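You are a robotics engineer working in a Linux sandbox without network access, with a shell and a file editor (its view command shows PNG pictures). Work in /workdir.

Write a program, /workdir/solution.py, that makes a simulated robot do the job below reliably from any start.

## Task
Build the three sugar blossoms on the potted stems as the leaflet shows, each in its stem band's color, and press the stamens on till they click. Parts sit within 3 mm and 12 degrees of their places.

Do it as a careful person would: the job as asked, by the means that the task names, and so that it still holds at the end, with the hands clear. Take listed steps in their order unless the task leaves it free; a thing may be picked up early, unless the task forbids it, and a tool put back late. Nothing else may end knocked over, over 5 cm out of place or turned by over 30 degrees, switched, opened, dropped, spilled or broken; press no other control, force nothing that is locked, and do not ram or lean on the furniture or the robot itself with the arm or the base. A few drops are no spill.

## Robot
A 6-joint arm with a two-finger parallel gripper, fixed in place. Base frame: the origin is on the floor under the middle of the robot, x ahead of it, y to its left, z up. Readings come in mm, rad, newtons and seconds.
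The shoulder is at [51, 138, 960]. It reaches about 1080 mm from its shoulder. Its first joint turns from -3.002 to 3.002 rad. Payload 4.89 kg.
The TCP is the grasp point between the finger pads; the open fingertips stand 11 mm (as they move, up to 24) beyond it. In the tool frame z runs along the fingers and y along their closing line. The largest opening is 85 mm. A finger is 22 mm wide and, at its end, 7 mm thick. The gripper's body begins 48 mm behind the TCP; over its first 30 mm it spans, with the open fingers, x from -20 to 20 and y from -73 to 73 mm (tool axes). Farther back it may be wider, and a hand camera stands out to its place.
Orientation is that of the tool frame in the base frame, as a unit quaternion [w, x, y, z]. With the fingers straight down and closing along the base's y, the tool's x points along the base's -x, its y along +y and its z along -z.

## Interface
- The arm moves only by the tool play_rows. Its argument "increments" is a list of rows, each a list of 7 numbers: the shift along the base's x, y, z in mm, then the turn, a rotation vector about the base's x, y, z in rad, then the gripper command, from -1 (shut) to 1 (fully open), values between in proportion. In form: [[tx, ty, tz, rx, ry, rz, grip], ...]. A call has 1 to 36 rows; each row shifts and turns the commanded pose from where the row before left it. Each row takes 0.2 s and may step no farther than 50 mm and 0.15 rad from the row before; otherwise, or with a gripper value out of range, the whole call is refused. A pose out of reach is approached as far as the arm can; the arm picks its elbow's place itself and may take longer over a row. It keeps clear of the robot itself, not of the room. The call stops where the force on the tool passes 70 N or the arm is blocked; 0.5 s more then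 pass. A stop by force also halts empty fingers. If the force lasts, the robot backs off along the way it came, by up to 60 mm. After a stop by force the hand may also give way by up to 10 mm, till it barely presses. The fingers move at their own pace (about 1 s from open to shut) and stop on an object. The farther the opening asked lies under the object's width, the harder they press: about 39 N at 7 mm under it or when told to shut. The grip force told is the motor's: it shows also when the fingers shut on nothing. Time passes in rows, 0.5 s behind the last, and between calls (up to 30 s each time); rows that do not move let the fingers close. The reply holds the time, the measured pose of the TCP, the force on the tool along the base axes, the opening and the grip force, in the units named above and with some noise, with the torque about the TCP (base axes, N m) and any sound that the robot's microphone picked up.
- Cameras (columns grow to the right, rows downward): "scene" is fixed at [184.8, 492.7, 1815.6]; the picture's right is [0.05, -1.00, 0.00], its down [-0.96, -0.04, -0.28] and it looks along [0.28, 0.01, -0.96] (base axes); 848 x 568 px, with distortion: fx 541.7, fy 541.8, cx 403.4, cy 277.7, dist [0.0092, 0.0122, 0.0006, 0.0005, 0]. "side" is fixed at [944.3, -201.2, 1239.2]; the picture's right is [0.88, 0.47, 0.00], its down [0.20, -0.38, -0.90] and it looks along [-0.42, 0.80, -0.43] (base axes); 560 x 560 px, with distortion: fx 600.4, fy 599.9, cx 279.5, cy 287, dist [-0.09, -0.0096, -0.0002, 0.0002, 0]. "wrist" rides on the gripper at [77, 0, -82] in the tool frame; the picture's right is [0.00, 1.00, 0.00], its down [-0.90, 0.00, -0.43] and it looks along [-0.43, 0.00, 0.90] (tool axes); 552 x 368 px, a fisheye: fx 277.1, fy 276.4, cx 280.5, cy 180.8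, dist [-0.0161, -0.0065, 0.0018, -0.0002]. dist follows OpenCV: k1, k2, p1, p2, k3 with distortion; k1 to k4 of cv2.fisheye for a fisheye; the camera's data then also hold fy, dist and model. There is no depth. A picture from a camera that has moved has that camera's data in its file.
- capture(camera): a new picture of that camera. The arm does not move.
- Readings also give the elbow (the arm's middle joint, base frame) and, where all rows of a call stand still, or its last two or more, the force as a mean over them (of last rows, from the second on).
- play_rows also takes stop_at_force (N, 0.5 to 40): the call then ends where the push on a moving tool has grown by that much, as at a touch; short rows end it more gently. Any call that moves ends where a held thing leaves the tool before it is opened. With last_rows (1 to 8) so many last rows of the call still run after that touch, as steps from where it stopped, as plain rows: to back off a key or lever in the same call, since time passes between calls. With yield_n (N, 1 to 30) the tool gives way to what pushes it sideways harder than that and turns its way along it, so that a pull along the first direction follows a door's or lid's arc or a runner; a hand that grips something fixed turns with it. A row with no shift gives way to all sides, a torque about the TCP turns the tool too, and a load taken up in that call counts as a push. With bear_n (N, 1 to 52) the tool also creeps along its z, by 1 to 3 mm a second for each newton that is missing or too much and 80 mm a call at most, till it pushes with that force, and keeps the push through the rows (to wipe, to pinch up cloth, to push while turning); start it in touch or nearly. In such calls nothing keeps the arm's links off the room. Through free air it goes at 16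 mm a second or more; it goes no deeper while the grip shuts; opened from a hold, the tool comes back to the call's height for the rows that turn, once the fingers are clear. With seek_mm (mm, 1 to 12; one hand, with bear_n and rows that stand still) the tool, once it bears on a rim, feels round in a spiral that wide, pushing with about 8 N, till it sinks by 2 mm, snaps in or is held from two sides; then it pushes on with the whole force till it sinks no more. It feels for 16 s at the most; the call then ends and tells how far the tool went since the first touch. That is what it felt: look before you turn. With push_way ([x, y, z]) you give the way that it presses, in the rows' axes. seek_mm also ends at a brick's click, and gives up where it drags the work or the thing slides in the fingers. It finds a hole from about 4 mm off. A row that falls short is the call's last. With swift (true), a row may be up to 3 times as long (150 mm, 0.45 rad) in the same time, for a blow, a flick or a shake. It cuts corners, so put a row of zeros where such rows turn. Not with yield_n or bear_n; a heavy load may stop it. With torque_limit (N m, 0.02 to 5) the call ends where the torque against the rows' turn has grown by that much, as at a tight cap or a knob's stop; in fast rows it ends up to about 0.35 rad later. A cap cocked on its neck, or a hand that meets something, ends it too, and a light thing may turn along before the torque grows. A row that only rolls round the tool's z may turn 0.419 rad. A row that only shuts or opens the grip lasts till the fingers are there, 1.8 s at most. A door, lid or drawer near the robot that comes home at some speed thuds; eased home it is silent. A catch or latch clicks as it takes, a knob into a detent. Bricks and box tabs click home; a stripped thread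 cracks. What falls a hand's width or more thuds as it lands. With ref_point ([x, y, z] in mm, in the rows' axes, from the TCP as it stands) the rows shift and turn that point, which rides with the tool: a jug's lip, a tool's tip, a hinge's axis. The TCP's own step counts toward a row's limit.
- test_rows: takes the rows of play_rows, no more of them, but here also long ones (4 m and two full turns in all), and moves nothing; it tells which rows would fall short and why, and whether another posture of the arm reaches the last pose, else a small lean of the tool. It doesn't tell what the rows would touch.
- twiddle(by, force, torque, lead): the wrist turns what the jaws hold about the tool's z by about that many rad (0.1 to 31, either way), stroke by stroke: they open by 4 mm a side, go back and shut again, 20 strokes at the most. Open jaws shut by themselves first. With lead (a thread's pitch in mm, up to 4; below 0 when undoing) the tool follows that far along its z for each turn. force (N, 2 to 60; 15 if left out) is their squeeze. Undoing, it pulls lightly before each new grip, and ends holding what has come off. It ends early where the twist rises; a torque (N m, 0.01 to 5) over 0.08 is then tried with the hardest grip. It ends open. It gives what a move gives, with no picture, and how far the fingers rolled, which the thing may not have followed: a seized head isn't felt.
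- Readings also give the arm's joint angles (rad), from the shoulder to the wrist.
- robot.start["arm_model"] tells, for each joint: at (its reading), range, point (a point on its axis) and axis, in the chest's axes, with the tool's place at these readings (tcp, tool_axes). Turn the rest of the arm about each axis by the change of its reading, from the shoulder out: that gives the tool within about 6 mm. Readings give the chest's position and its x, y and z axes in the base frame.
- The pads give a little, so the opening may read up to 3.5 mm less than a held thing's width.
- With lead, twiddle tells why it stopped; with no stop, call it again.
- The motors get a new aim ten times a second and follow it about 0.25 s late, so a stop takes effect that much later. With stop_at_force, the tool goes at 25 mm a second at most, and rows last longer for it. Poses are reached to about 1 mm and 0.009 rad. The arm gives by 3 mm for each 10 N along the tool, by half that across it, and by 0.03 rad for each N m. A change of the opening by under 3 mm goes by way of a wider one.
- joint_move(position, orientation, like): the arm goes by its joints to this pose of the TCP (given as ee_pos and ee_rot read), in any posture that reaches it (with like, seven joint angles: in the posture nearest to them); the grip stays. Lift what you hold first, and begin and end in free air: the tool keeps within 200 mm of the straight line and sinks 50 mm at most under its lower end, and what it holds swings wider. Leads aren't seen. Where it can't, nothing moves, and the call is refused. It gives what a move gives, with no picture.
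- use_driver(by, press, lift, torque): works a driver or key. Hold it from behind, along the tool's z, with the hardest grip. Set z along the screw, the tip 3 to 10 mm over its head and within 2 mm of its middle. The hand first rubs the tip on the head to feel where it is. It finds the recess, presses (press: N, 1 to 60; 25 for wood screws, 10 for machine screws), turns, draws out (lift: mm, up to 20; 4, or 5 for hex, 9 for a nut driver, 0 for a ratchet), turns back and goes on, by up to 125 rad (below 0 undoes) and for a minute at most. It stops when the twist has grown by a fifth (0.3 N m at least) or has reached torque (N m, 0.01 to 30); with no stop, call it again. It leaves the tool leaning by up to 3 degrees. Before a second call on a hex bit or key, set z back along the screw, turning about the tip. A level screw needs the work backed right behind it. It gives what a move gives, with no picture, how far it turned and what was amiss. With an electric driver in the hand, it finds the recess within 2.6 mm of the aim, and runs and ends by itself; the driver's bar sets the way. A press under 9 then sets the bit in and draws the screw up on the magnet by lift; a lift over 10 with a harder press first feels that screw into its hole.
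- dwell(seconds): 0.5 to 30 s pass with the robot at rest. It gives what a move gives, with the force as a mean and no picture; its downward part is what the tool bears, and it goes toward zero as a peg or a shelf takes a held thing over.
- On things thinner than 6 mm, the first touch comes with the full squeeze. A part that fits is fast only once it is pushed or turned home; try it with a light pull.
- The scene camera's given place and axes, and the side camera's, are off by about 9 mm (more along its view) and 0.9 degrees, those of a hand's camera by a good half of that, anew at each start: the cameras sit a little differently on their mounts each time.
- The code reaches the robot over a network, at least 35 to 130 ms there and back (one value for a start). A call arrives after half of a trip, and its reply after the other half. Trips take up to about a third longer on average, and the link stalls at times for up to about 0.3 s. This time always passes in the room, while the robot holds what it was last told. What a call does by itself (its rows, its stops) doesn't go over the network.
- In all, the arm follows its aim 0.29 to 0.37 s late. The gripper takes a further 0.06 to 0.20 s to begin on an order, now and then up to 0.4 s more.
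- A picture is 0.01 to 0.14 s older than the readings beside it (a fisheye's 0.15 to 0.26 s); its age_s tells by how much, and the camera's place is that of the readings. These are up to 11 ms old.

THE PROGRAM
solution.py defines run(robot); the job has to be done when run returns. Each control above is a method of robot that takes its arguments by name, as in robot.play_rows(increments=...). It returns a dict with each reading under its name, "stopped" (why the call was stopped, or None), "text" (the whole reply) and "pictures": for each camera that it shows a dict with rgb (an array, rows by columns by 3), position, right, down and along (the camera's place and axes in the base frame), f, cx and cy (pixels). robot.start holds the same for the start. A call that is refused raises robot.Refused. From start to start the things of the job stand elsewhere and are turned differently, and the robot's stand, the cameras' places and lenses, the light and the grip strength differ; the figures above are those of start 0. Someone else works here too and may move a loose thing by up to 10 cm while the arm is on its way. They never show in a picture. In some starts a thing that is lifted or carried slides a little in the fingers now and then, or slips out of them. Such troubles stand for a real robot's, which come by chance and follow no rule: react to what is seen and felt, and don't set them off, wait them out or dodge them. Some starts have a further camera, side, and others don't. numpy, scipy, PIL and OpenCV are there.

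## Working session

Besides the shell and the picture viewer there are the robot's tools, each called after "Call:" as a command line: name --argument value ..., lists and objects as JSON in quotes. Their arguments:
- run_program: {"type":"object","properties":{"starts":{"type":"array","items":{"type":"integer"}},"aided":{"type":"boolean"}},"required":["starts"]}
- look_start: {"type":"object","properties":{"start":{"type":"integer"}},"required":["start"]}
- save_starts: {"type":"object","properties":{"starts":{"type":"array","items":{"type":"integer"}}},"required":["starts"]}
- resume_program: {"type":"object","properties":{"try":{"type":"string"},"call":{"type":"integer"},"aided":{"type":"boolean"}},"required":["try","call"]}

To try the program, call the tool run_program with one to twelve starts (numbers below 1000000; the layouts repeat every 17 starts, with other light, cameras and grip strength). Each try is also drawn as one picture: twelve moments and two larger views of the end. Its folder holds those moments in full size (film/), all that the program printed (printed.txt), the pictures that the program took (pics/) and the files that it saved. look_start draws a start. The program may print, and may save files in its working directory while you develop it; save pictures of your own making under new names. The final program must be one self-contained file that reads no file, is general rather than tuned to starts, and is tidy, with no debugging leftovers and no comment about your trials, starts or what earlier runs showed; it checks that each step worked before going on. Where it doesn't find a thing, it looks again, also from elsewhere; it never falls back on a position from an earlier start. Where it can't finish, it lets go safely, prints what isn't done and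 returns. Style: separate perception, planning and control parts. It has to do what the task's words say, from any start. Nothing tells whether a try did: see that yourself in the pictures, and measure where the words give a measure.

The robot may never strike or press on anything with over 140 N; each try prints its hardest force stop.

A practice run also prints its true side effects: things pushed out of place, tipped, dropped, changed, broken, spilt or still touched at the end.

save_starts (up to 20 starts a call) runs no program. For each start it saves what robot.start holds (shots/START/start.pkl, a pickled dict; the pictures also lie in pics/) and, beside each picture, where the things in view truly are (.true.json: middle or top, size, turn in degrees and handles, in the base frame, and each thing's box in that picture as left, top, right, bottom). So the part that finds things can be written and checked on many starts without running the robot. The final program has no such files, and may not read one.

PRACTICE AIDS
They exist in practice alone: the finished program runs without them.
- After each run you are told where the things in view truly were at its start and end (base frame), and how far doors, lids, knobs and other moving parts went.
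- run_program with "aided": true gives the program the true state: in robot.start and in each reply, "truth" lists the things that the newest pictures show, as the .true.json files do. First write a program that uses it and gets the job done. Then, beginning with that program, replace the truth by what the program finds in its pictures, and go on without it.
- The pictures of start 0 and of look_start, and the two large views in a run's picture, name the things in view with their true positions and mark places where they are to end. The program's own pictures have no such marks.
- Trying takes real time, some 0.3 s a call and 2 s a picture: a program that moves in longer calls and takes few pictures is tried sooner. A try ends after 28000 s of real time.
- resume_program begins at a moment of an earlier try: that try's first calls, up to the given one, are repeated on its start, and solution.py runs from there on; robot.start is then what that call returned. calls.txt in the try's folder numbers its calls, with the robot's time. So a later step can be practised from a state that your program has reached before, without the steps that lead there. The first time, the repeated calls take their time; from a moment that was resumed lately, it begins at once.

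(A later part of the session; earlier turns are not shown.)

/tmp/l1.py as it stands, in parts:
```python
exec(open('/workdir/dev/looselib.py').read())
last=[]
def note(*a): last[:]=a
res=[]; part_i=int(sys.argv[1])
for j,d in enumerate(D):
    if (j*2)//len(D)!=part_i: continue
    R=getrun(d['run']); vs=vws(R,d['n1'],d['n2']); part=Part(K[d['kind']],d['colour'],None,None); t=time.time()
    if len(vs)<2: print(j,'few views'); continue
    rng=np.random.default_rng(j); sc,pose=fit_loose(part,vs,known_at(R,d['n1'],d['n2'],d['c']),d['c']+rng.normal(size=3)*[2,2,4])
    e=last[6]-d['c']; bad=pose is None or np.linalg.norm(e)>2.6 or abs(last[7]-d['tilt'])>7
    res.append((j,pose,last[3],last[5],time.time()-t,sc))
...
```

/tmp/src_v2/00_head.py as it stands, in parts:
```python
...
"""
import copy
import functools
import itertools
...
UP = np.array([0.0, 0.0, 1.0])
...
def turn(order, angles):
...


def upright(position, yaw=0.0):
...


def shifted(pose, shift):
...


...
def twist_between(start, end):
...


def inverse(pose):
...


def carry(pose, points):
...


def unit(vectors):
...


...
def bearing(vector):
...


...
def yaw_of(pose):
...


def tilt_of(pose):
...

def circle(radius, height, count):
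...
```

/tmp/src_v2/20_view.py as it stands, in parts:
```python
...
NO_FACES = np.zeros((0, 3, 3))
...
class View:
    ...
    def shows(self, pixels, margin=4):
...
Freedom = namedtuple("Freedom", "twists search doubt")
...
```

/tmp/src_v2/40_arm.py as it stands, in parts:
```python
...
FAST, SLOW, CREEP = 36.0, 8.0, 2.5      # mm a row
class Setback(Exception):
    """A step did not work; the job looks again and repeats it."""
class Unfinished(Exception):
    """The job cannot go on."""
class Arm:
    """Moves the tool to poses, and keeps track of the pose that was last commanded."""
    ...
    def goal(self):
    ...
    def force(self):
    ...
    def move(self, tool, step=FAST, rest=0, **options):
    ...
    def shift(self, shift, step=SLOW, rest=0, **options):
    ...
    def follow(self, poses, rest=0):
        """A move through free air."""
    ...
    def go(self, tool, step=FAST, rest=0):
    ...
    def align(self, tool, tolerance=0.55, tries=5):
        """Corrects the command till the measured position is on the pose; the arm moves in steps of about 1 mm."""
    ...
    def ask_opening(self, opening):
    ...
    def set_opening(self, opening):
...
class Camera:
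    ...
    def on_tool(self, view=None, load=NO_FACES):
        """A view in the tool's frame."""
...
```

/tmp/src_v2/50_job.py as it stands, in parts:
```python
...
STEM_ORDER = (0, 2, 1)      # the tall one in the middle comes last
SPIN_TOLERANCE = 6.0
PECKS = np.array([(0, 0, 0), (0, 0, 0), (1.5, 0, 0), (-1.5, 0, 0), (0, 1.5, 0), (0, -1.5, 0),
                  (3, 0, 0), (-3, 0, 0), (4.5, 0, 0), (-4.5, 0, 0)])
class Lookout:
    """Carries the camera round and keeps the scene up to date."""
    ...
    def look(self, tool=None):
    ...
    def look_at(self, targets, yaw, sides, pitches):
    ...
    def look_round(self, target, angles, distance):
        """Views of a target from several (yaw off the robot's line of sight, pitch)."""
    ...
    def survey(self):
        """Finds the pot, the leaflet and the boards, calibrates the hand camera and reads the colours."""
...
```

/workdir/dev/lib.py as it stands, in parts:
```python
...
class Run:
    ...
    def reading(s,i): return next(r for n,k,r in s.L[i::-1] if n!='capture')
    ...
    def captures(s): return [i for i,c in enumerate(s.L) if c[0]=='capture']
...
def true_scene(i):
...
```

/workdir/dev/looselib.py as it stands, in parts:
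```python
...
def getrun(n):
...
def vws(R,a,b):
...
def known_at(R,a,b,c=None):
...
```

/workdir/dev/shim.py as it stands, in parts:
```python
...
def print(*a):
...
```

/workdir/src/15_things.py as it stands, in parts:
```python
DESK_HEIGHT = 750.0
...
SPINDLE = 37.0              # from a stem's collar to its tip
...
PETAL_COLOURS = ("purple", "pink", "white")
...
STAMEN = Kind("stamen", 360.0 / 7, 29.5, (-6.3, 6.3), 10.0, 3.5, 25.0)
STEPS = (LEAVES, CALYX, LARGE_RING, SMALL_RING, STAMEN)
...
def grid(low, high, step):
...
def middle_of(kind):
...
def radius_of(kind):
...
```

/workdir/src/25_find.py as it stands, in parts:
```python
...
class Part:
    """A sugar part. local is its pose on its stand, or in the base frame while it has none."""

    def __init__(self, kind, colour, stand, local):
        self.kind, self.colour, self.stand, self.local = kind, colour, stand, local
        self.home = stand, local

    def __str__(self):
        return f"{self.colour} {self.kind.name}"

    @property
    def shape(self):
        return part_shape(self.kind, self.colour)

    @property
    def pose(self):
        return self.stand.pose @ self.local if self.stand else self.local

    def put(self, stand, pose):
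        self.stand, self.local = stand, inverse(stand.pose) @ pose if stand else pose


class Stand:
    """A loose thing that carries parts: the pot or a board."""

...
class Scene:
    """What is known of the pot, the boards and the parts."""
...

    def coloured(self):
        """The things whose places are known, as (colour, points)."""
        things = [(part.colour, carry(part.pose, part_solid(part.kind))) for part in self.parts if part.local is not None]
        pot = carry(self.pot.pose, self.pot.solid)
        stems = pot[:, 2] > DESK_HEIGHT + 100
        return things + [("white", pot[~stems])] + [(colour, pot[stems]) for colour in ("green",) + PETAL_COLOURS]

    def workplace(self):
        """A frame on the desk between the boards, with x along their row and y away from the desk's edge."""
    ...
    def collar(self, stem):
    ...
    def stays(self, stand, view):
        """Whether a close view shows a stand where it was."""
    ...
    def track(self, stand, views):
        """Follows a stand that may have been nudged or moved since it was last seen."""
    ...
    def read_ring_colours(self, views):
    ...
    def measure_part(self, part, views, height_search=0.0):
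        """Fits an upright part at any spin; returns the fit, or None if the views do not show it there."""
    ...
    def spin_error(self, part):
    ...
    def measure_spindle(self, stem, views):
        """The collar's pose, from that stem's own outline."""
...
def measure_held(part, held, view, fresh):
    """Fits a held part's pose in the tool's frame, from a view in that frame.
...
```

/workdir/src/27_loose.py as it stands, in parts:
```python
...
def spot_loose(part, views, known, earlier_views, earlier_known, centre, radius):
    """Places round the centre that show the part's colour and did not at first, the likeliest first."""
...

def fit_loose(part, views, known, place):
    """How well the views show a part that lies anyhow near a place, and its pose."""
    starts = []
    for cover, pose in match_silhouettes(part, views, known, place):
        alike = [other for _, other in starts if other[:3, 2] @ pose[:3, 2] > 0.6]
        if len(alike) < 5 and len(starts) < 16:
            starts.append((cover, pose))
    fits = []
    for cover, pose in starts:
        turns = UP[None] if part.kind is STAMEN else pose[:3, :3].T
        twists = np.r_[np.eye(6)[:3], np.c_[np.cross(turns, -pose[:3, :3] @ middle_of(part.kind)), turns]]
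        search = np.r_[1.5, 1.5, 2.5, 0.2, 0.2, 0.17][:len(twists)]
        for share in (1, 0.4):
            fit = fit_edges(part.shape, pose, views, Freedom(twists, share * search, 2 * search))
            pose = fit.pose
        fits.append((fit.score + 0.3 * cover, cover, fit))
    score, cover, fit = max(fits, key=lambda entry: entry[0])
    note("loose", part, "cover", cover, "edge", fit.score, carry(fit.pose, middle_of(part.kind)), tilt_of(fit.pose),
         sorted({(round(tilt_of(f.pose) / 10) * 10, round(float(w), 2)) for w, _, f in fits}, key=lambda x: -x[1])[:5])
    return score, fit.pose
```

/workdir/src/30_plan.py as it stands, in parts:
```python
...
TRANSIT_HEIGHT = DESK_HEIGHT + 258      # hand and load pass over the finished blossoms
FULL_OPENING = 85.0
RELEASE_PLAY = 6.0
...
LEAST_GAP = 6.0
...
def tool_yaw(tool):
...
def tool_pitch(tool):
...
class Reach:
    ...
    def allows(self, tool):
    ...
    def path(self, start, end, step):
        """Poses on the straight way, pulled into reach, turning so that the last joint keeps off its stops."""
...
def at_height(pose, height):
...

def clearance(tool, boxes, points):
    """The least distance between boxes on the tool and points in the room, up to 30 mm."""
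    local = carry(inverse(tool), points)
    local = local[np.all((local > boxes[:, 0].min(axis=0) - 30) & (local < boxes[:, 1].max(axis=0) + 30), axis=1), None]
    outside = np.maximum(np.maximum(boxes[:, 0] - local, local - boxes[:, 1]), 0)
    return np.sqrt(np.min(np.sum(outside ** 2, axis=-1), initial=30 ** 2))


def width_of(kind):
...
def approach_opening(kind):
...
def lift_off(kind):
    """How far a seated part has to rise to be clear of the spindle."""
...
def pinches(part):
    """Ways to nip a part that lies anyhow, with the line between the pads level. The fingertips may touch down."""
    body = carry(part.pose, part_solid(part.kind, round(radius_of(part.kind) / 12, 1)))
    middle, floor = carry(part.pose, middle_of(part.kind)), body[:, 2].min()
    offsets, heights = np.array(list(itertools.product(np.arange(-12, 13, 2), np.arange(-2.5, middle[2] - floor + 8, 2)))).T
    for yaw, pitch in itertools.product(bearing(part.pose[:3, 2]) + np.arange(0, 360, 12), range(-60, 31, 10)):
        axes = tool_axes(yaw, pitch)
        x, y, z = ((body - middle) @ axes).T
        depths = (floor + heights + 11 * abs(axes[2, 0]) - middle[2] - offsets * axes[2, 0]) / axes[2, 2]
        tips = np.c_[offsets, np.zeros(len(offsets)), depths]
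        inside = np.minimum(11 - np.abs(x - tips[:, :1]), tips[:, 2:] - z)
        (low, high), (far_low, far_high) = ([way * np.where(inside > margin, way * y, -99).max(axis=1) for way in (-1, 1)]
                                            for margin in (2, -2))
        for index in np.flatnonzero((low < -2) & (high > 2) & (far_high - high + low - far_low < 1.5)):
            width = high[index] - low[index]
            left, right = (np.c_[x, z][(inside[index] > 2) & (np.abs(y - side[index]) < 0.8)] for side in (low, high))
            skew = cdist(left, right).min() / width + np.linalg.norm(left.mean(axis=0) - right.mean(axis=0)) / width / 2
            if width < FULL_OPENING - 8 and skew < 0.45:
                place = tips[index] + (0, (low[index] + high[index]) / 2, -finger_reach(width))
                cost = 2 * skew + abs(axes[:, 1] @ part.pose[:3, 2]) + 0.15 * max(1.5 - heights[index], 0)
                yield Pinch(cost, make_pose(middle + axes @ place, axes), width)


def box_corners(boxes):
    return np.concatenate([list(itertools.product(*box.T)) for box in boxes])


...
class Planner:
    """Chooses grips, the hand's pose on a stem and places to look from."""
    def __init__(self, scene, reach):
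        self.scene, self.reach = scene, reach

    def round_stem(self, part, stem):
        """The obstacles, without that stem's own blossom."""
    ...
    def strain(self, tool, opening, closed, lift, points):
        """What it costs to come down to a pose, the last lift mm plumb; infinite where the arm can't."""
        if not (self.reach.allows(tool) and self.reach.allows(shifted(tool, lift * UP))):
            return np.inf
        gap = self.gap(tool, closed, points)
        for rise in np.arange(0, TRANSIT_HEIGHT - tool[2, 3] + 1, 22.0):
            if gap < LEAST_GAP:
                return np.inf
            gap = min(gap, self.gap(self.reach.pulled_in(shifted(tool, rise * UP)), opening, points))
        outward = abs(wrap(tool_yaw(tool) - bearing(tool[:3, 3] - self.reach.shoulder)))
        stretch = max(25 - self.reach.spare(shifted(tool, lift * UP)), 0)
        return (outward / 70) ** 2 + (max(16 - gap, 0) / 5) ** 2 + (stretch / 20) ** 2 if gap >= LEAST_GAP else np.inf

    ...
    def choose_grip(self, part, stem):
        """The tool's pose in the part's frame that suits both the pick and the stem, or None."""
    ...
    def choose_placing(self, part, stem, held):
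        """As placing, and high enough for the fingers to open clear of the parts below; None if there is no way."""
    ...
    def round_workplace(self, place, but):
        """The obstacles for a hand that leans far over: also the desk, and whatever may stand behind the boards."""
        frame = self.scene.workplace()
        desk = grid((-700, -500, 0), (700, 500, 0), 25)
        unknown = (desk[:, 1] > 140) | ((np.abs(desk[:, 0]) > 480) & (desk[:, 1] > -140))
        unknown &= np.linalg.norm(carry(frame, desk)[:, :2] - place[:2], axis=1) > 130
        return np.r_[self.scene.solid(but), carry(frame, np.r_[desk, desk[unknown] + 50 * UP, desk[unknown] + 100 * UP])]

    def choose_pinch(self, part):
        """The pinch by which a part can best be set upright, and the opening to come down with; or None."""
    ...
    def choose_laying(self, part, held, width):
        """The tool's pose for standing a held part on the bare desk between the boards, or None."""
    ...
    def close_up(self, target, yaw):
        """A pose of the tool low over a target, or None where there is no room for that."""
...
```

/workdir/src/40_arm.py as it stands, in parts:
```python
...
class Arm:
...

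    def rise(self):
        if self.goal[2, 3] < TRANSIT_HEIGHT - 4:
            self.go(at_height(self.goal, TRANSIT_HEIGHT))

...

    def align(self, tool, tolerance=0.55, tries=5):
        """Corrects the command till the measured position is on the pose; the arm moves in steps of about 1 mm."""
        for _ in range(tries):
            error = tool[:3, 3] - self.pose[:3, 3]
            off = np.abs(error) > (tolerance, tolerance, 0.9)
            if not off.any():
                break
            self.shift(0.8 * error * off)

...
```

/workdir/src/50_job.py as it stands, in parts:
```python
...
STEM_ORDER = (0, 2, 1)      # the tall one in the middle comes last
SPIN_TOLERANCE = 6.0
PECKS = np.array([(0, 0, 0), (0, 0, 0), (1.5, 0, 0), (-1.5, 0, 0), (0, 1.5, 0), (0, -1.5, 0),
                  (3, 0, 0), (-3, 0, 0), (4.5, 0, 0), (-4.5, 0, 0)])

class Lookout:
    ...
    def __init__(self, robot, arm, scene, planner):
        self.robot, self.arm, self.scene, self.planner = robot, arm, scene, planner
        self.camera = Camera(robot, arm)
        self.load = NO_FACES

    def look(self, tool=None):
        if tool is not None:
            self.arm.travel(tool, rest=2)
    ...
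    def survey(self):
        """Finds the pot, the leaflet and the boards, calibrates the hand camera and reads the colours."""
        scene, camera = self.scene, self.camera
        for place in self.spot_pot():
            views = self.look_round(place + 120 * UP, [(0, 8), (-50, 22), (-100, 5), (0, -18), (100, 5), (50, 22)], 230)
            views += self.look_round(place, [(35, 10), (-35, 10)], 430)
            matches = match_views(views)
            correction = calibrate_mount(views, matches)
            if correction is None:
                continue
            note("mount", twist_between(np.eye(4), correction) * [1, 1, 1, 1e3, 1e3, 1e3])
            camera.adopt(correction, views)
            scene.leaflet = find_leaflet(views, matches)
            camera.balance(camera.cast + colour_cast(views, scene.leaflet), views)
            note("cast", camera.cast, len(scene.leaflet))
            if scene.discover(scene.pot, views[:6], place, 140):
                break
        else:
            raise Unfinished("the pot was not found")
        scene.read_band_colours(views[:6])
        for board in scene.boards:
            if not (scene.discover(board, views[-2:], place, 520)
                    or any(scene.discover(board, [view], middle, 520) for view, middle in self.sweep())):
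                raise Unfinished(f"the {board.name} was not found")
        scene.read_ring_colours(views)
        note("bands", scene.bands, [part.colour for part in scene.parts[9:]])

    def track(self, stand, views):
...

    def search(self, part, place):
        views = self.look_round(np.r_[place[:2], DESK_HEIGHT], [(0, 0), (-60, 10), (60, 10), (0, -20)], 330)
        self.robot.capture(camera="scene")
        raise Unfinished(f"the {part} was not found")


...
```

View /tmp/o.png

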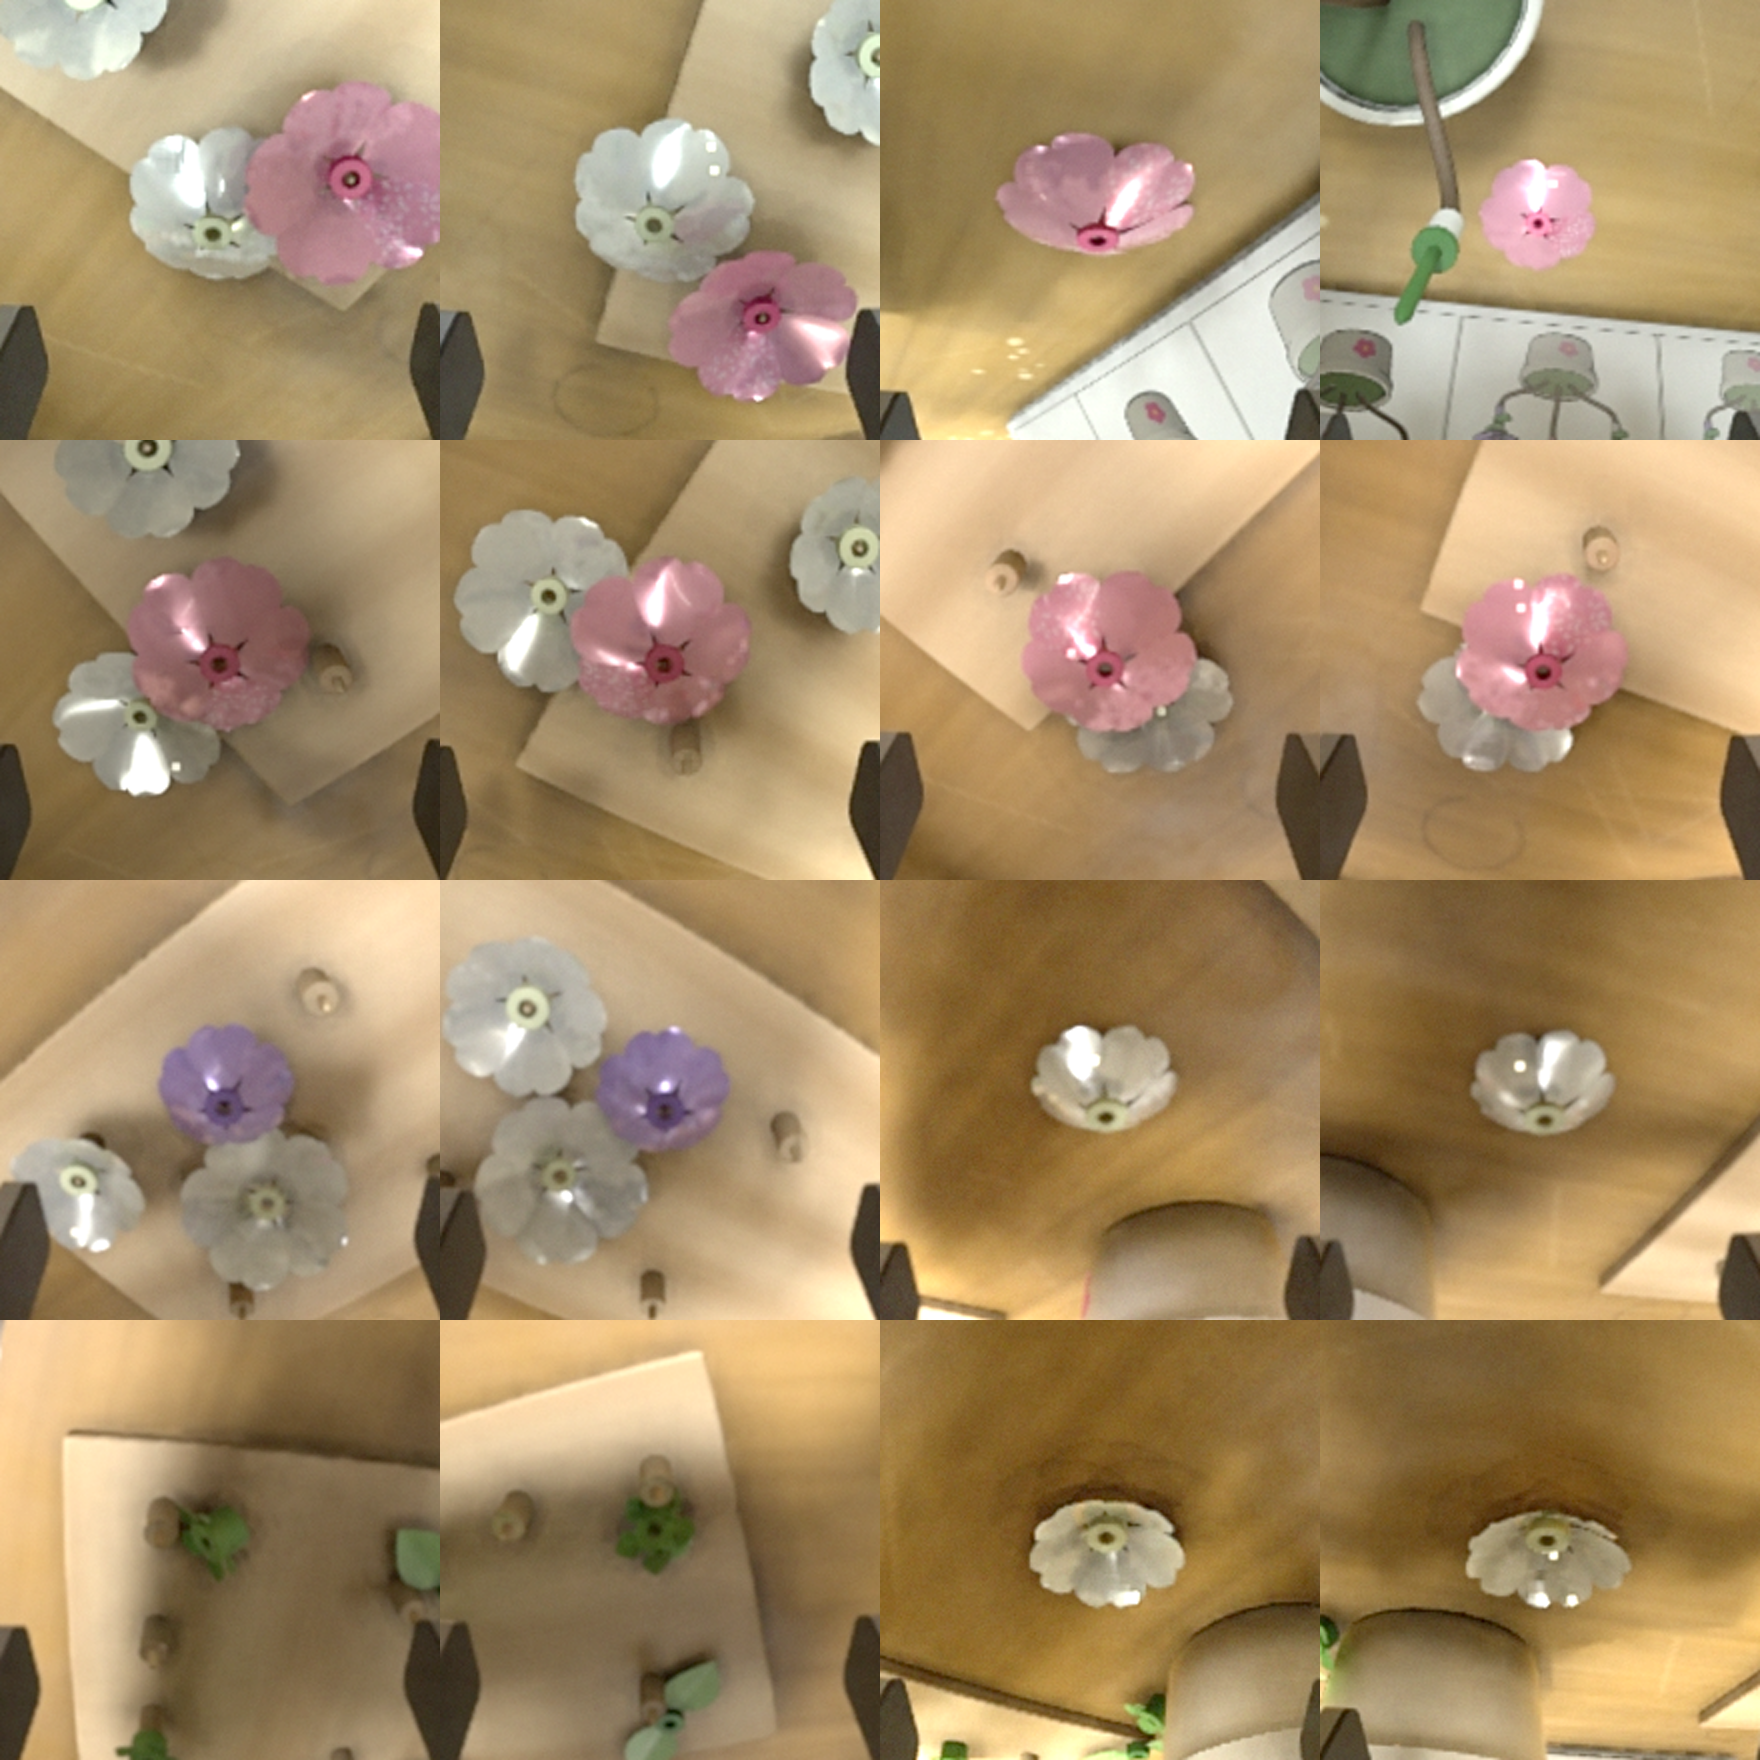

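```bash
cd /workdir; python - <<'E'
p='src/30_plan.py'; s=open(p).read()
s=s.replace('desk = grid((-700, -500, 0), (700, 500, 0), 25)','desk = grid((-700, -230, 0), (700, 500, 0), 25)')
s=s.replace('''        self.scene, self.reach = scene, reach
''','''        self.scene, self.reach = scene, reach
        self.failed = []        # poses of the tool in which a grip did not work
''')
s=s.replace('''        return (outward / 70) ** 2 + (max(16 - gap, 0) / 5) ** 2 + (stretch / 20) ** 2 if gap >= LEAST_GAP else np.inf''','''        tried = sum(np.linalg.norm(twist_between(other, tool) * [1, 1, 1, 40, 40, 40]) < 14 for other in self.failed)
        cost = (outward / 70) ** 2 + (max(16 - gap, 0) / 5) ** 2 + (stretch / 20) ** 2 + 30 * tried
        return cost if gap >= LEAST_GAP else np.inf''')
s=s.replace('''def clearance(tool''','''def travel_height(tool):
    """A hand that leans far over has its wrist low, and has to go higher."""
    return TRANSIT_HEIGHT + 3 * max(130 - tilt_of(tool), 0)


def clearance(tool''')
s=s.replace('''    return np.concatenate([list(itertools.product(*box.T)) for box in boxes])''','''    return boxes[:, list(itertools.product((0, 1), repeat=3)), range(3)].reshape(-1, 3)''')
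s=s.replace('np.arange(-12, 13, 2), np.arange(-2.5','np.arange(-12, 13, 2.4), np.arange(-2.5')
open(p,'w').write(s)

p='src/40_arm.py'; s=open(p).read()
a=s.index('    def rise(self):'); b=s.index('    def align(')
s=s[:a]+'''    def rise(self, height=TRANSIT_HEIGHT):
        if self.goal[2, 3] < height - 4:
            self.go(at_height(self.goal, height))

    def travel(self, tool, rest=0):
        """Goes up, across and down."""
        height = max(travel_height(self.goal), travel_height(tool))
        self.rise(height)
        poses = self.reach.path(self.goal, at_height(tool, max(height, tool[2, 3])), FAST)
        if tool[2, 3] < height:
            poses += 2 * poses[-1:] + self.reach.path(at_height(tool, height), tool, FAST * 0.7)
        self.follow(poses, rest)

'''+s[b:]
open(p,'w').write(s)

p='src/27_loose.py'; s=open(p).read()
s=s.replace('def fit_loose(part, views, known, place):','def fit_loose(part, views, known, obstacles, place):')
s=s.replace('Freedom(twists, share * search, 2 * search))','Freedom(twists, share * search, 2 * search), obstacles)')
open(p,'w').write(s)

p='src/25_find.py'; s=open(p).read()
s=s.replace('''    def coloured(self):''','''    def faces_near(self, place):
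        """The faces of the parts that may hide something at a place."""
        return np.concatenate([NO_FACES] + [carry(part.pose, part.shape.faces) for part in self.parts
                                            if part.local is not None and np.linalg.norm(part.pose[:3, 3] - place) < 80])

    def coloured(self):''')
s=s.replace('''    """A sugar part. local is its pose on its stand, or in the base frame while it has none."""''','''    """A sugar part.

    local is its pose on its stand, or in the base frame while it has none. While that is not known either,
    way holds the two places between which it was lost.
    """''')
s=s.replace('''        self.home = stand, local
''','''        self.way = None
''')
s=s.replace('''        self.stand, self.local = stand, inverse(stand.pose) @ pose if stand else pose
''','''        self.stand, self.local = stand, inverse(stand.pose) @ pose if stand else pose

    def lose(self, first, last):
        self.stand, self.local, self.way = None, None, np.array([first, last])
''')
open(p,'w').write(s)

p='src/50_job.py'; s=open(p).read()
a=s.index('    def search(self, part, place):')
head=s[:a]
head=head.replace('''        self.load = NO_FACES

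''','''        self.load = NO_FACES
        self.at_first = [], []      # views and known things from before any part was touched

''')
head=head.replace('''        scene.read_ring_colours(views)
''','''        scene.read_ring_colours(views)
        self.at_first = views, scene.coloured()
''')
s=head+'''    def search_round(self, part, centre, radius):
        """Looks for a lost part from high up, then closely at each likely place. Returns the best (score, pose)."""
        scene, best = self.scene, (0.0, None)
        views = self.look_round(centre, [(-60, 10), (0, 0), (60, 10), (0, -20)], 380)
        for stand in [scene.pot] + scene.boards:
            if np.linalg.norm(stand.pose[:3, 3] - centre) < 200:
                scene.track(stand, views)
        self.arm.ask_opening(FULL_OPENING)
        for place in spot_loose(part, views, scene.coloured(), *self.at_first, centre, radius):
            outward = bearing(place - self.arm.reach.shoulder)
            tools = [self.planner.close_up(place, outward + yaw) for yaw in (-70, 0, 70)]
            close = [self.look(tool) for tool in tools if tool is not None]
            found = fit_loose(part, close + views * (len(close) < 2), scene.coloured(), scene.faces_near(place), place)
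            best = max(best, found, key=lambda found: found[0])
            if best[0] > SURE_MATCH:
                break
        return best

    def search(self, part):
        """Finds a lost part: first along the way on which it was lost, then all over the work area."""
        way, best = part.way * (1, 1, 0) + DESK_HEIGHT * UP, (0.0, None)
        areas = [(way.mean(axis=0), np.linalg.norm(way[1] - way[0]) / 2 + 130)]
        elsewhere = carry(self.scene.workplace(), [(x, y, 0) for x in (-330, 0, 330) for y in (0, 200)])
        areas += [(centre, 230) for centre in sorted(elsewhere, key=lambda centre: np.linalg.norm(centre - way[0]))]
        for centre, radius in areas:
            best = max(best, self.search_round(part, centre, radius), key=lambda found: found[0])
            if best[0] > FAIR_MATCH:
                return part.put(None, best[1])
        raise Unfinished(f"the {part} was not found")


class Hand:
    """Picks parts up, keeps track of how they sit between the fingers, and lets them go."""

    def __init__(self, arm, scene, planner, lookout):
        self.arm, self.scene, self.planner, self.lookout = arm, scene, planner, lookout
        self.part, self.held = None, None       # what it holds, and its pose in the tool's frame
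        self.fit_to_thread = False
        self.last_felt = None                   # where the part was last known to be in the hand

    def hold(self, part, held):
        self.part, self.held = part, held
        self.lookout.load = carry(held, part.shape.faces) if part else NO_FACES

    def feel_load(self):
        part, here = self.part, self.arm.pose[:3, 3]
        if not self.arm.squeezes:
            self.hold(None, None)
            part.lose(self.last_felt, here)
            raise Setback(f"the {part} is not in the hand")
        self.last_felt = here

    def measure_load(self, view, fresh=False):
        """Measures how the part sits in the hand; tells whether it could be made out."""
        self.feel_load()
        fit = measure_held(self.part, self.held, self.lookout.camera.on_tool(view), fresh)
        if fit.score > 0.1:
            self.hold(self.part, fit.pose)
        return fit.score > 0.1

    def locate(self, part, grip):
        """Measures a part on its stand on the way to it."""
        arm, scene, lookout = self.arm, self.scene, self.lookout
        pitch, yaw = tool_pitch(part.pose @ grip), tool_yaw(part.pose @ grip)
        views = lookout.look_at(carry(part.pose, circle(45, 0, 12)), yaw, [0], [pitch, pitch - 12, 0])
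        lookout.track(part.stand, views)
        arm.travel(shifted(part.pose @ grip, (36 + lift_off(part.kind) * (part.stand is scene.pot)) * UP), rest=2)
        views.append(lookout.look())
        fit = scene.measure_part(part, views)
        if fit is None:
            if scene.stays(part.stand, views[-1]):
                part.lose(part.pose[:3, 3], part.pose[:3, 3])
            raise Setback(f"the {part} is not where it was")
        part.put(part.stand, fit.pose)

    def close_on(self, part, tool, width):
        """Comes down round a part and closes the fingers on it."""
        arm, loose, place = self.arm, part.stand is None, part.pose[:3, 3]
        arm.go(shifted(tool, 20 * UP), SLOW)
        arm.align(shifted(tool, 20 * UP), 0.8, 2)
        stopped = arm.shift(-20 * UP, CREEP * 2, stop_at_force=6)
        blocked = stopped and arm.pose[2, 3] > tool[2, 3] + 3.5 * loose
        if not blocked:
            if not stopped and arm.force[2] < 2:
                arm.align(tool, 0.7, 3)
            opening = arm.opening
            for squeeze in (5, 9):
                if not arm.squeezes:
                    arm.set_opening(max(width - squeeze, 2))
            note("gripped", arm.opening, arm.reading["gripper_force"], arm.force, arm.pose[:3, 3] - tool[:3, 3])
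            if arm.squeezes:
                held = inverse(arm.pose) @ part.pose
                held[1, 3] = (inverse(tool) @ part.pose)[1, 3]
                self.hold(part, held)
                part.lose(place, place)
                return self.feel_load()
            arm.set_opening(opening)
        self.planner.failed.append(tool)
        arm.shift(20 * UP)
        if loose:
            part.lose(place, place)
        raise Setback(f"the fingers met something beside the {part}" if blocked else f"the fingers missed the {part}")

    def grip(self, part, stem):
        """Takes hold of a part: ready for its stem if that is possible, else so that it can be set upright."""
        arm, kind, loose = self.arm, part.kind, part.stand is None
        grip = self.planner.choose_grip(part, stem)
        self.fit_to_thread = grip is not None
        if grip is not None:
            opening, width = approach_opening(kind), width_of(kind) * np.hypot(*grip[:2, 1])
        elif part.stand is not self.scene.pot and (choice := self.planner.choose_pinch(part)):
            (_, tool, width), opening = choice
            grip = inverse(part.pose) @ tool
        else:
            raise Unfinished(f"the fingers cannot get at the {part}")
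        note("pick", part, self.fit_to_thread, "yaw", tool_yaw(part.pose @ grip), "pitch", tool_pitch(part.pose @ grip), "rel", 180 - tilt_of(grip), width, opening)
        arm.rise()
        arm.ask_opening(opening)
        if loose:
            arm.travel(shifted(part.pose @ grip, 36 * UP), rest=2)
        else:
            self.locate(part, grip)
        self.close_on(part, part.pose @ grip, width)
        if self.fit_to_thread and not self.measure_load(self.lookout.look(), fresh=True):
            self.fit_to_thread = not loose

    def lift(self, height):
        self.arm.shift(height * UP, CREEP * 2)
        self.feel_load()

    def release(self, play):
        self.arm.set_opening(self.arm.opening + play)
        self.hold(None, None)

    def lay_down(self):
        """Stands the part on the bare desk, as nearly upright as the grip allows."""
        arm, part = self.arm, self.part
        tool = self.planner.choose_laying(part, self.held, arm.opening)
        if tool is None:
            raise Unfinished(f"there is no room to put the {part} down")
        note("lay", part, "yaw", tool_yaw(tool), "pitch", tool_pitch(tool), "tilt", tilt_of(tool @ self.held), tool[:3, 3])
        arm.travel(shifted(tool, 15 * UP), rest=2)
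        self.feel_load()
        arm.shift((tool[2, 3] - arm.pose[2, 3]) * UP, CREEP, rest=2, stop_at_force=3)
        place = carry(arm.pose @ self.held, middle_of(part.kind))
        self.release(12)
        part.lose(place, place)
        arm.shift(30 * UP)


class Builder:
    """Puts the parts on the stems."""

    def __init__(self, robot):
        self.arm = Arm(robot)
        self.scene = Scene()
        self.planner = Planner(self.scene, self.arm.reach)
        self.lookout = Lookout(robot, self.arm, self.scene, self.planner)
        self.hand = Hand(self.arm, self.scene, self.planner, self.lookout)
        self.done = {}      # the part for each finished (kind, stem)

    def feel_in(self, hover, limit):
        """Lowers the part over the spindle's tip in short steps, giving way sideways. Tells whether it went on."""
        arm, clicks = self.arm, self.arm.clicks
        arm.go(hover, CREEP * 2)
        arm.align(hover)
        give = np.zeros(3)
        for depth in (2, 3.5, 5, 6.5):
            arm.shift((hover[2, 3] - depth - arm.pose[2, 3]) * UP + give, rest=3)
            note("probe", arm.pose[:3, 3] - hover[:3, 3], arm.force)
            self.hand.feel_load()
            if arm.clicks > clicks:
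                break
            sideways = arm.force * (1, 1, 0)
            give = 0.8 * unit(sideways) * (np.linalg.norm(sideways) > 0.9)
            if arm.force[2] > limit:
                arm.shift((depth + 0.5) * UP)
                return False, 1.5 * give
        return True, give

    def press(self, seated, clicks):
        """Pushes the held stamen home. Tells whether it is fast: by its click, or else by a light pull."""
        arm = self.arm
        while arm.force[2] < (5 if arm.clicks > clicks else 13) and arm.pose[2, 3] > seated[2, 3] - 9:
            arm.shift(-UP, rest=3)
            note("press", arm.pose[:3, 3] - seated[:3, 3], arm.force, arm.clicks - clicks, arm.opening)
        arm.shift(arm.force[2] * 0.3 * UP, rest=3)
        if arm.clicks > clicks:
            return True
        start = arm.goal
        for _ in range(6):
            arm.shift(UP, rest=3)
            note("pull", arm.pose[:3, 3] - seated[:3, 3], arm.force)
            if arm.force[2] < -1.2:
                arm.move(start, CREEP)
                return True
        return False

    def thread(self, stem, attempt):
        """Brings the held part onto its stem, presses it home if it is a stamen, and lets go."""
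        arm, hand, part, scene, lookout = self.arm, self.hand, self.hand.part, self.scene, self.lookout
        kind, clicks = part.kind, arm.clicks
        placing = self.planner.choose_placing(part, stem, hand.held)
        if placing is None:
            hand.fit_to_thread = False
            raise Setback(f"the {part} cannot be put on as it is held")
        seat = upright(kind.seat * UP, placing.spin)
        yaw = tool_yaw(scene.collar(stem) @ seat @ inverse(hand.held))
        views = lookout.look_at(carry(scene.collar(stem), np.outer(np.linspace(kind.seat, SPINDLE, 6), UP)), yaw,
                                (-55, 55), (20, 8, -8, 32))
        hand.measure_load(views[-1])
        lookout.track(scene.pot, views)
        arm.travel(shifted(scene.collar(stem) @ seat @ inverse(hand.held), (lift_off(kind) + 8) * UP), rest=2)
        views.append(lookout.look())
        hand.measure_load(views[-1])
        if not scene.stays(scene.pot, views[-1]) and attempt < 2:
            raise Setback("the pot is not where it was")
        seated = scene.measure_spindle(stem, views) @ seat @ inverse(hand.held)
        lead = np.zeros(3)
        for peck in PECKS[:2 + 4 * attempt]:
            hover = shifted(seated, lift_off(kind) * UP + lead + turn("z", yaw) @ peck)
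            entered, give = self.feel_in(hover, 3.5 if kind is STAMEN and attempt else 1.8)
            lead += give
            if entered:
                break
        else:
            raise Setback(f"the {part} met the spindle's tip")
        note("lead", lead, placing)
        if arm.clicks == clicks:
            rise = 2 if kind is STAMEN else placing.rise
            stopped = arm.shift(give + (seated[2, 3] + rise - arm.pose[2, 3]) * UP, CREEP, rest=2, stop_at_force=5)
            note("lowered", arm.pose[:3, 3] - seated[:3, 3], arm.force, stopped)
        if not scene.stays(scene.pot, lookout.look()) and attempt < 2 and arm.clicks == clicks:
            hand.lift(lift_off(kind))
            raise Setback("the pot is not where it was")
        self.let_sit(stem, seat, seated, clicks)

    def let_sit(self, stem, seat, seated, clicks):
        arm, part = self.arm, self.hand.part
        if part.kind is STAMEN and not self.press(seated, clicks):
            self.hand.lift(lift_off(STAMEN))
            raise Setback("the stamen did not click")
        self.hand.release(RELEASE_PLAY)
        part.put(self.scene.pot, self.scene.collar(stem) @ seat)
        arm.shift((seated[2, 3] + lift_off(part.kind) + 8 - arm.pose[2, 3]) * UP, SLOW)

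    def check_seat(self, part):
        """Looks whether a part sits on its stem, turned as the leaflet shows."""
        scene, yaw, views = self.scene, tool_yaw(self.arm.goal), []
        for side in (45, -45):
            views += self.lookout.look_at(carry(part.pose, part.shape.edges[::6, 0]), yaw, [side], (5, 20, -10))
            scene.track(scene.pot, views)
            fit = scene.measure_part(part, views)
            if fit:
                part.put(scene.pot, upright(part.pose[:3, 3], yaw_of(fit.pose)))
                if scene.spin_error(part) < SPIN_TOLERANCE:
                    return
        if fit is None:
            part.lose(part.pose[:3, 3], part.pose[:3, 3])
            raise Setback(f"the {part} is not on its stem")
        raise Setback(f"the {part} is turned by {scene.spin_error(part):.0f} degrees")

    def find(self, part, stem):
        """Finds a lost part; one that was lost over its stem may have slid down the spindle."""
        seat, way = self.scene.seat(part.kind, stem), part.way
        if np.linalg.norm(way[:, :2] - seat[:2, 3], axis=1).min() < 120:
            views = self.lookout.look_at(carry(seat, part.shape.edges[::6, 0]), tool_yaw(self.arm.goal), (45, -45), (5, 20, -10))
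            self.scene.track(self.scene.pot, views)
            part.put(self.scene.pot, self.scene.seat(part.kind, stem))
            fit = self.scene.measure_part(part, views)
            if fit:
                return part.put(self.scene.pot, upright(part.pose[:3, 3], yaw_of(fit.pose)))
            part.lose(*way)
        self.lookout.search(part)

    def mount(self, part, stem):
        """Works on a part, from wherever it is, till it sits on its stem."""
        hand, attempts = self.hand, 0
        for _ in range(40):
            try:
                if hand.part:
                    hand.feel_load()
                    if not hand.fit_to_thread or attempts > 2:
                        hand.lay_down()
                        continue
                    attempts += 1
                    self.thread(stem, attempts - 1)
                    return self.check_seat(part)
                if part.local is None:
                    self.find(part, stem)
                seated, attempts = part.stand is self.scene.pot, 0
                hand.grip(part, stem)
                if seated and part.kind is STAMEN:
                    self.let_sit(stem, upright(STAMEN.seat * UP), self.arm.pose, self.arm.clicks)
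                    return self.check_seat(part)
                hand.lift(14 + lift_off(part.kind) * seated)
            except Setback as setback:
                print(f"Trying again: {setback}.")
        raise Unfinished(f"the {part} could not be put on")

    def let_go(self):
        """Puts down what the hand still holds."""
        for _ in range(3):
            if self.hand.part:
                with contextlib.suppress(Setback):
                    self.hand.feel_load()
                    self.hand.lay_down()

    def do_step(self, kind, stems):
        """Puts one kind of part on the stems. A part that gives trouble gets a second turn after the others."""
        parts = [part for part in self.scene.parts if part.kind is kind]
        if parts[0].colour in PETAL_COLOURS:
            parts.sort(key=lambda part: self.scene.bands.index(part.colour))
        else:
            parts = [parts[STEM_ORDER.index(stem)] for stem in range(3)]
        for stem in 2 * stems:
            if (kind, stem) not in self.done:
                try:
                    self.mount(parts[stem], stem)
                    self.done[kind, stem] = parts[stem]
                    print(f"The {parts[stem]} is on the {self.scene.bands[stem]} stem.")
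                except Unfinished as problem:
                    print(f"Left for now: {problem}.")
                    self.let_go()

    def build(self):
        self.lookout.survey()
        stems = list(STEM_ORDER)
        for kind in STEPS:
            self.do_step(kind, stems)
            stems = [stem for stem in stems if (kind, stem) in self.done]
        self.lookout.look_round(self.scene.pot.pose[:3, 3] + 150 * UP, [(-30, 10), (30, 10)], 260)

    def report(self):
        names = self.scene.bands or ("first", "second", "third")
        for stem, name in enumerate(names):
            missing = [kind.name for kind in STEPS if (kind, stem) not in self.done]
            print(f"Not done on the {name} stem: {', '.join(missing)}." if missing else f"The {name} blossom is built.")


def run(robot):
    builder = Builder(robot)
    try:
        builder.build()
    except (Unfinished, Setback, robot.Refused) as problem:
        print(f"Stopped: {problem}.")
        with contextlib.suppress(Unfinished, Setback, robot.Refused):
            builder.let_go()
            builder.arm.rise()
    builder.report()
'''
s=s.replace('SPIN_TOLERANCE = 6.0\n','SPIN_TOLERANCE = 6.0\nSURE_MATCH, FAIR_MATCH = 0.45, 0.33     # scores of a lost part\'s fit\n')
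open(p,'w').write(s)
p='src/00_head.py'; s=open(p).read()
s=s.replace('import copy\n','import contextlib\nimport copy\n')
open(p,'w').write(s)
E
sed -i 's/d\[.n2.\],d\[.c.\]),d/d["n2"],d["c"]),NO_FACES,d/' /tmp/l1.py
cat > /tmp/s1.py <<'E'
exec(open('/tmp/g1.py').read().split("if __name__")[0])
cand=[]
def note(*a): cand.append(a)
out=[]
for j,d in enumerate(D):
    if (j*2)//len(D)!=int(sys.argv[1]) or j in (28,51,62): continue
    R=getrun(d['run']); sc,_=true_scene(int(d['run'].split('start')[1])); sc.parts=[]; pot=sc.coloured()
    part=Part(K[d['kind']],d['colour'],None,None); cand.clear(); t=time.time()
    first=R.captures()[8]
    if getattr(R,'first',None) is None: R.first=vws(R,0,first),known_at(R,0,first)+pot
    mid=np.r_[(d['a']+d['b'])/2,750]
    P=spot_loose(part,vws(R,d['n0'],d['n1']),known_at(R,d['n0'],d['n1'],d['c'])+pot,*R.first,mid,np.linalg.norm(d['a']-d['b'])/2+130)
    e=[np.linalg.norm((p-d['c'])*[1,1,.5]) for p in P]; k=next((i for i,x in enumerate(e) if x<0.6*radius_of(part.kind)+6),None)
    out.append((k,time.time()-t))
    if k!=0 or cand[0][2]<0.2 or e[0]>9: print(j,d['colour'],d['kind'],d['tilt'],d['c'][2]-750,'rank',k,[(round(float(c[2]),2),(c[3]-d['c']).round().tolist()) for c in cand][:3])
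print(len(out),np.mean([o[1] for o in out]))
E
(OMP_NUM_THREADS=1 python /tmp/s1.py 0 > /tmp/g0.txt 2>&1 &) ; OMP_NUM_THREADS=1 python /tmp/s1.py 1 > /tmp/g1.txt 2>&1; sleep 15; cat /tmp/g0.txt /tmp/g1.txt
```

```text
Traceback (most recent call last):
  File "/tmp/s1.py", line 1, in <module>
    exec(open('/tmp/g1.py').read().split("if __name__")[0])
    ~~~~^^^^^^^^^^^^^^^^^^^^^^^^^^^^^^^^^^^^^^^^^^^^^^^^^^^
  File "<string>", line 2
    exec(open('/workdir/dev/planeval.py').read().split('def leaflet')[1].join(['def leaflet','']).split('
                                                                                                        ^
SyntaxError: unterminated string literal (detected at line 2)
Traceback (most recent call last):
  File "/tmp/s1.py", line 1, in <module>
    exec(open('/tmp/g1.py').read().split("if __name__")[0])
    ~~~~^^^^^^^^^^^^^^^^^^^^^^^^^^^^^^^^^^^^^^^^^^^^^^^^^^^
  File "<string>", line 2
    exec(open('/workdir/dev/planeval.py').read().split('def leaflet')[1].join(['def leaflet','']).split('
                                                                                                        ^
SyntaxError: unterminated string literal (detected at line 2)
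```

```bash
cd /workdir; sed -i "1s/.*/exec(open('\/workdir\/dev\/looselib.py').read())/" /tmp/s1.py
(OMP_NUM_THREADS=1 python /tmp/s1.py 0 > /tmp/g0.txt 2>&1 &) ; OMP_NUM_THREADS=1 python /tmp/s1.py 1 > /tmp/g1.txt 2>&1; sleep 15; cat /tmp/g0.txt /tmp/g1.txt
```

```text
0 green leaf pair 0 12.0 rank 0 [(0.93, [-6.0, -16.0, 2.0]), (0.67, [-126.0, 108.0, 166.0]), (0.6, [-153.0, 148.0, 118.0])]
1 green leaf pair 0 168.0 rank 0 [(1.11, [-17.0, 10.0, -2.0]), (0.67, [27.0, -14.0, -2.0]), (0.32, [-5.0, -34.0, -86.0])]
4 white large ring 173 15.0 rank 0 [(1.37, [3.0, -13.0, -9.0]), (1.06, [-188.0, 302.0, 127.0]), (1.03, [-120.0, -112.0, 163.0])]
5 pink large ring 180 7.0 rank 0 [(0.71, [1.0, -16.0, -1.0]), (0.45, [-39.0, -12.0, 39.0]), (0.44, [-67.0, -44.0, 183.0])]
10 yellow stamen 90 15.0 rank None [(0.29, [209.0, -158.0, 163.0]), (0.28, [189.0, -146.0, 175.0]), (0.28, [233.0, -178.0, 163.0])]
12 green leaf pair 0 12.0 rank 0 [(0.73, [7.0, 13.0, 2.0]), (0.4, [-21.0, -27.0, 10.0]), (0.27, [-185.0, 196.0, 2.0])]
13 green leaf pair 0 12.0 rank 0 [(0.8, [-11.0, 17.0, -6.0]), (0.56, [17.0, -23.0, 10.0]), (0.26, [-107.0, 149.0, 10.0])]
17 pink large ring 20 17.0 rank 0 [(1.29, [-7.0, 9.0, 5.0]), (0.61, [1.0, -31.0, 29.0]), (0.37, [360.0, -226.0, 149.0])]
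18 purple small ring 39 18.0 rank 0 [(1.11, [3.0, -6.0, 20.0]), (0.4, [-13.0, 22.0, -12.0]), (0.23, [19.0, -34.0, 52.0])]
20 pink small ring 0 7.0 rank 0 [(1.12, [-6.0, -0.0, 15.0]), (0.53, [-89.0, 259.0, 31.0]), (0.4, [-77.0, 227.0, 51.0])]
24 green leaf pair 0 12.0 rank 0 [(0.84, [-14.0, -14.0, 2.0]), (0.56, [22.0, 22.0, -6.0]), (0.31, [-166.0, 78.0, 166.0])]
25 green leaf pair 0 12.0 rank 0 [(0.99, [-14.0, -11.0, 2.0]), (0.56, [26.0, 21.0, -6.0]), (0.42, [-114.0, 200.0, 2.0])]
34 0.9874658514471615
35 green leaf pair 0 12.0 rank 0 [(0.91, [15.0, 3.0, 2.0]), (0.42, [-33.0, -9.0, 10.0]), (0.36, [-61.0, 190.0, 2.0])]
36 green leaf pair 0 12.0 rank 0 [(0.9, [-9.0, -17.0, 2.0]), (0.54, [15.0, 27.0, -6.0]), (0.42, [-184.0, 243.0, 2.0])]
39 white large ring 0 16.0 rank 0 [(1.27, [-5.0, 2.0, 14.0]), (1.01, [66.0, 86.0, 114.0]), (0.87, [110.0, -30.0, 174.0])]
40 pink large ring 0 172.0 rank 0 [(1.14, [15.0, 12.0, -6.0]), (0.72, [-13.0, -19.0, 18.0]), (0.33, [-29.0, 20.0, 18.0])]
47 green leaf pair 0 12.0 rank 0 [(0.86, [-8.0, -13.0, 2.0]), (0.47, [16.0, 31.0, -6.0]), (0.36, [-99.0, 218.0, 10.0])]
48 green leaf pair 0 12.0 rank 0 [(0.91, [5.0, -16.0, 2.0]), (0.55, [-11.0, 32.0, -6.0]), (0.47, [-50.0, 12.0, 82.0])]
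54 pink small ring 0 16.0 rank 0 [(1.1, [-6.0, 10.0, -2.0]), (0.67, [10.0, -18.0, 30.0]), (0.48, [142.0, 130.0, 22.0])]
58 green leaf pair 0 12.0 rank 0 [(0.91, [9.0, -13.0, 2.0]), (0.47, [-19.0, 27.0, -6.0]), (0.4, [-115.0, 119.0, 94.0])]
59 green leaf pair 14 7.0 rank 0 [(0.82, [-13.0, 10.0, -1.0]), (0.39, [-80.0, 70.0, 99.0]), (0.36, [-80.0, 146.0, 7.0])]
64 white small ring 38 18.0 rank None [(1.21, [-129.0, -168.0, 136.0]), (1.07, [-97.0, -184.0, 160.0]), (0.96, [-117.0, -129.0, 172.0])]
32 0.9250338077545166
```

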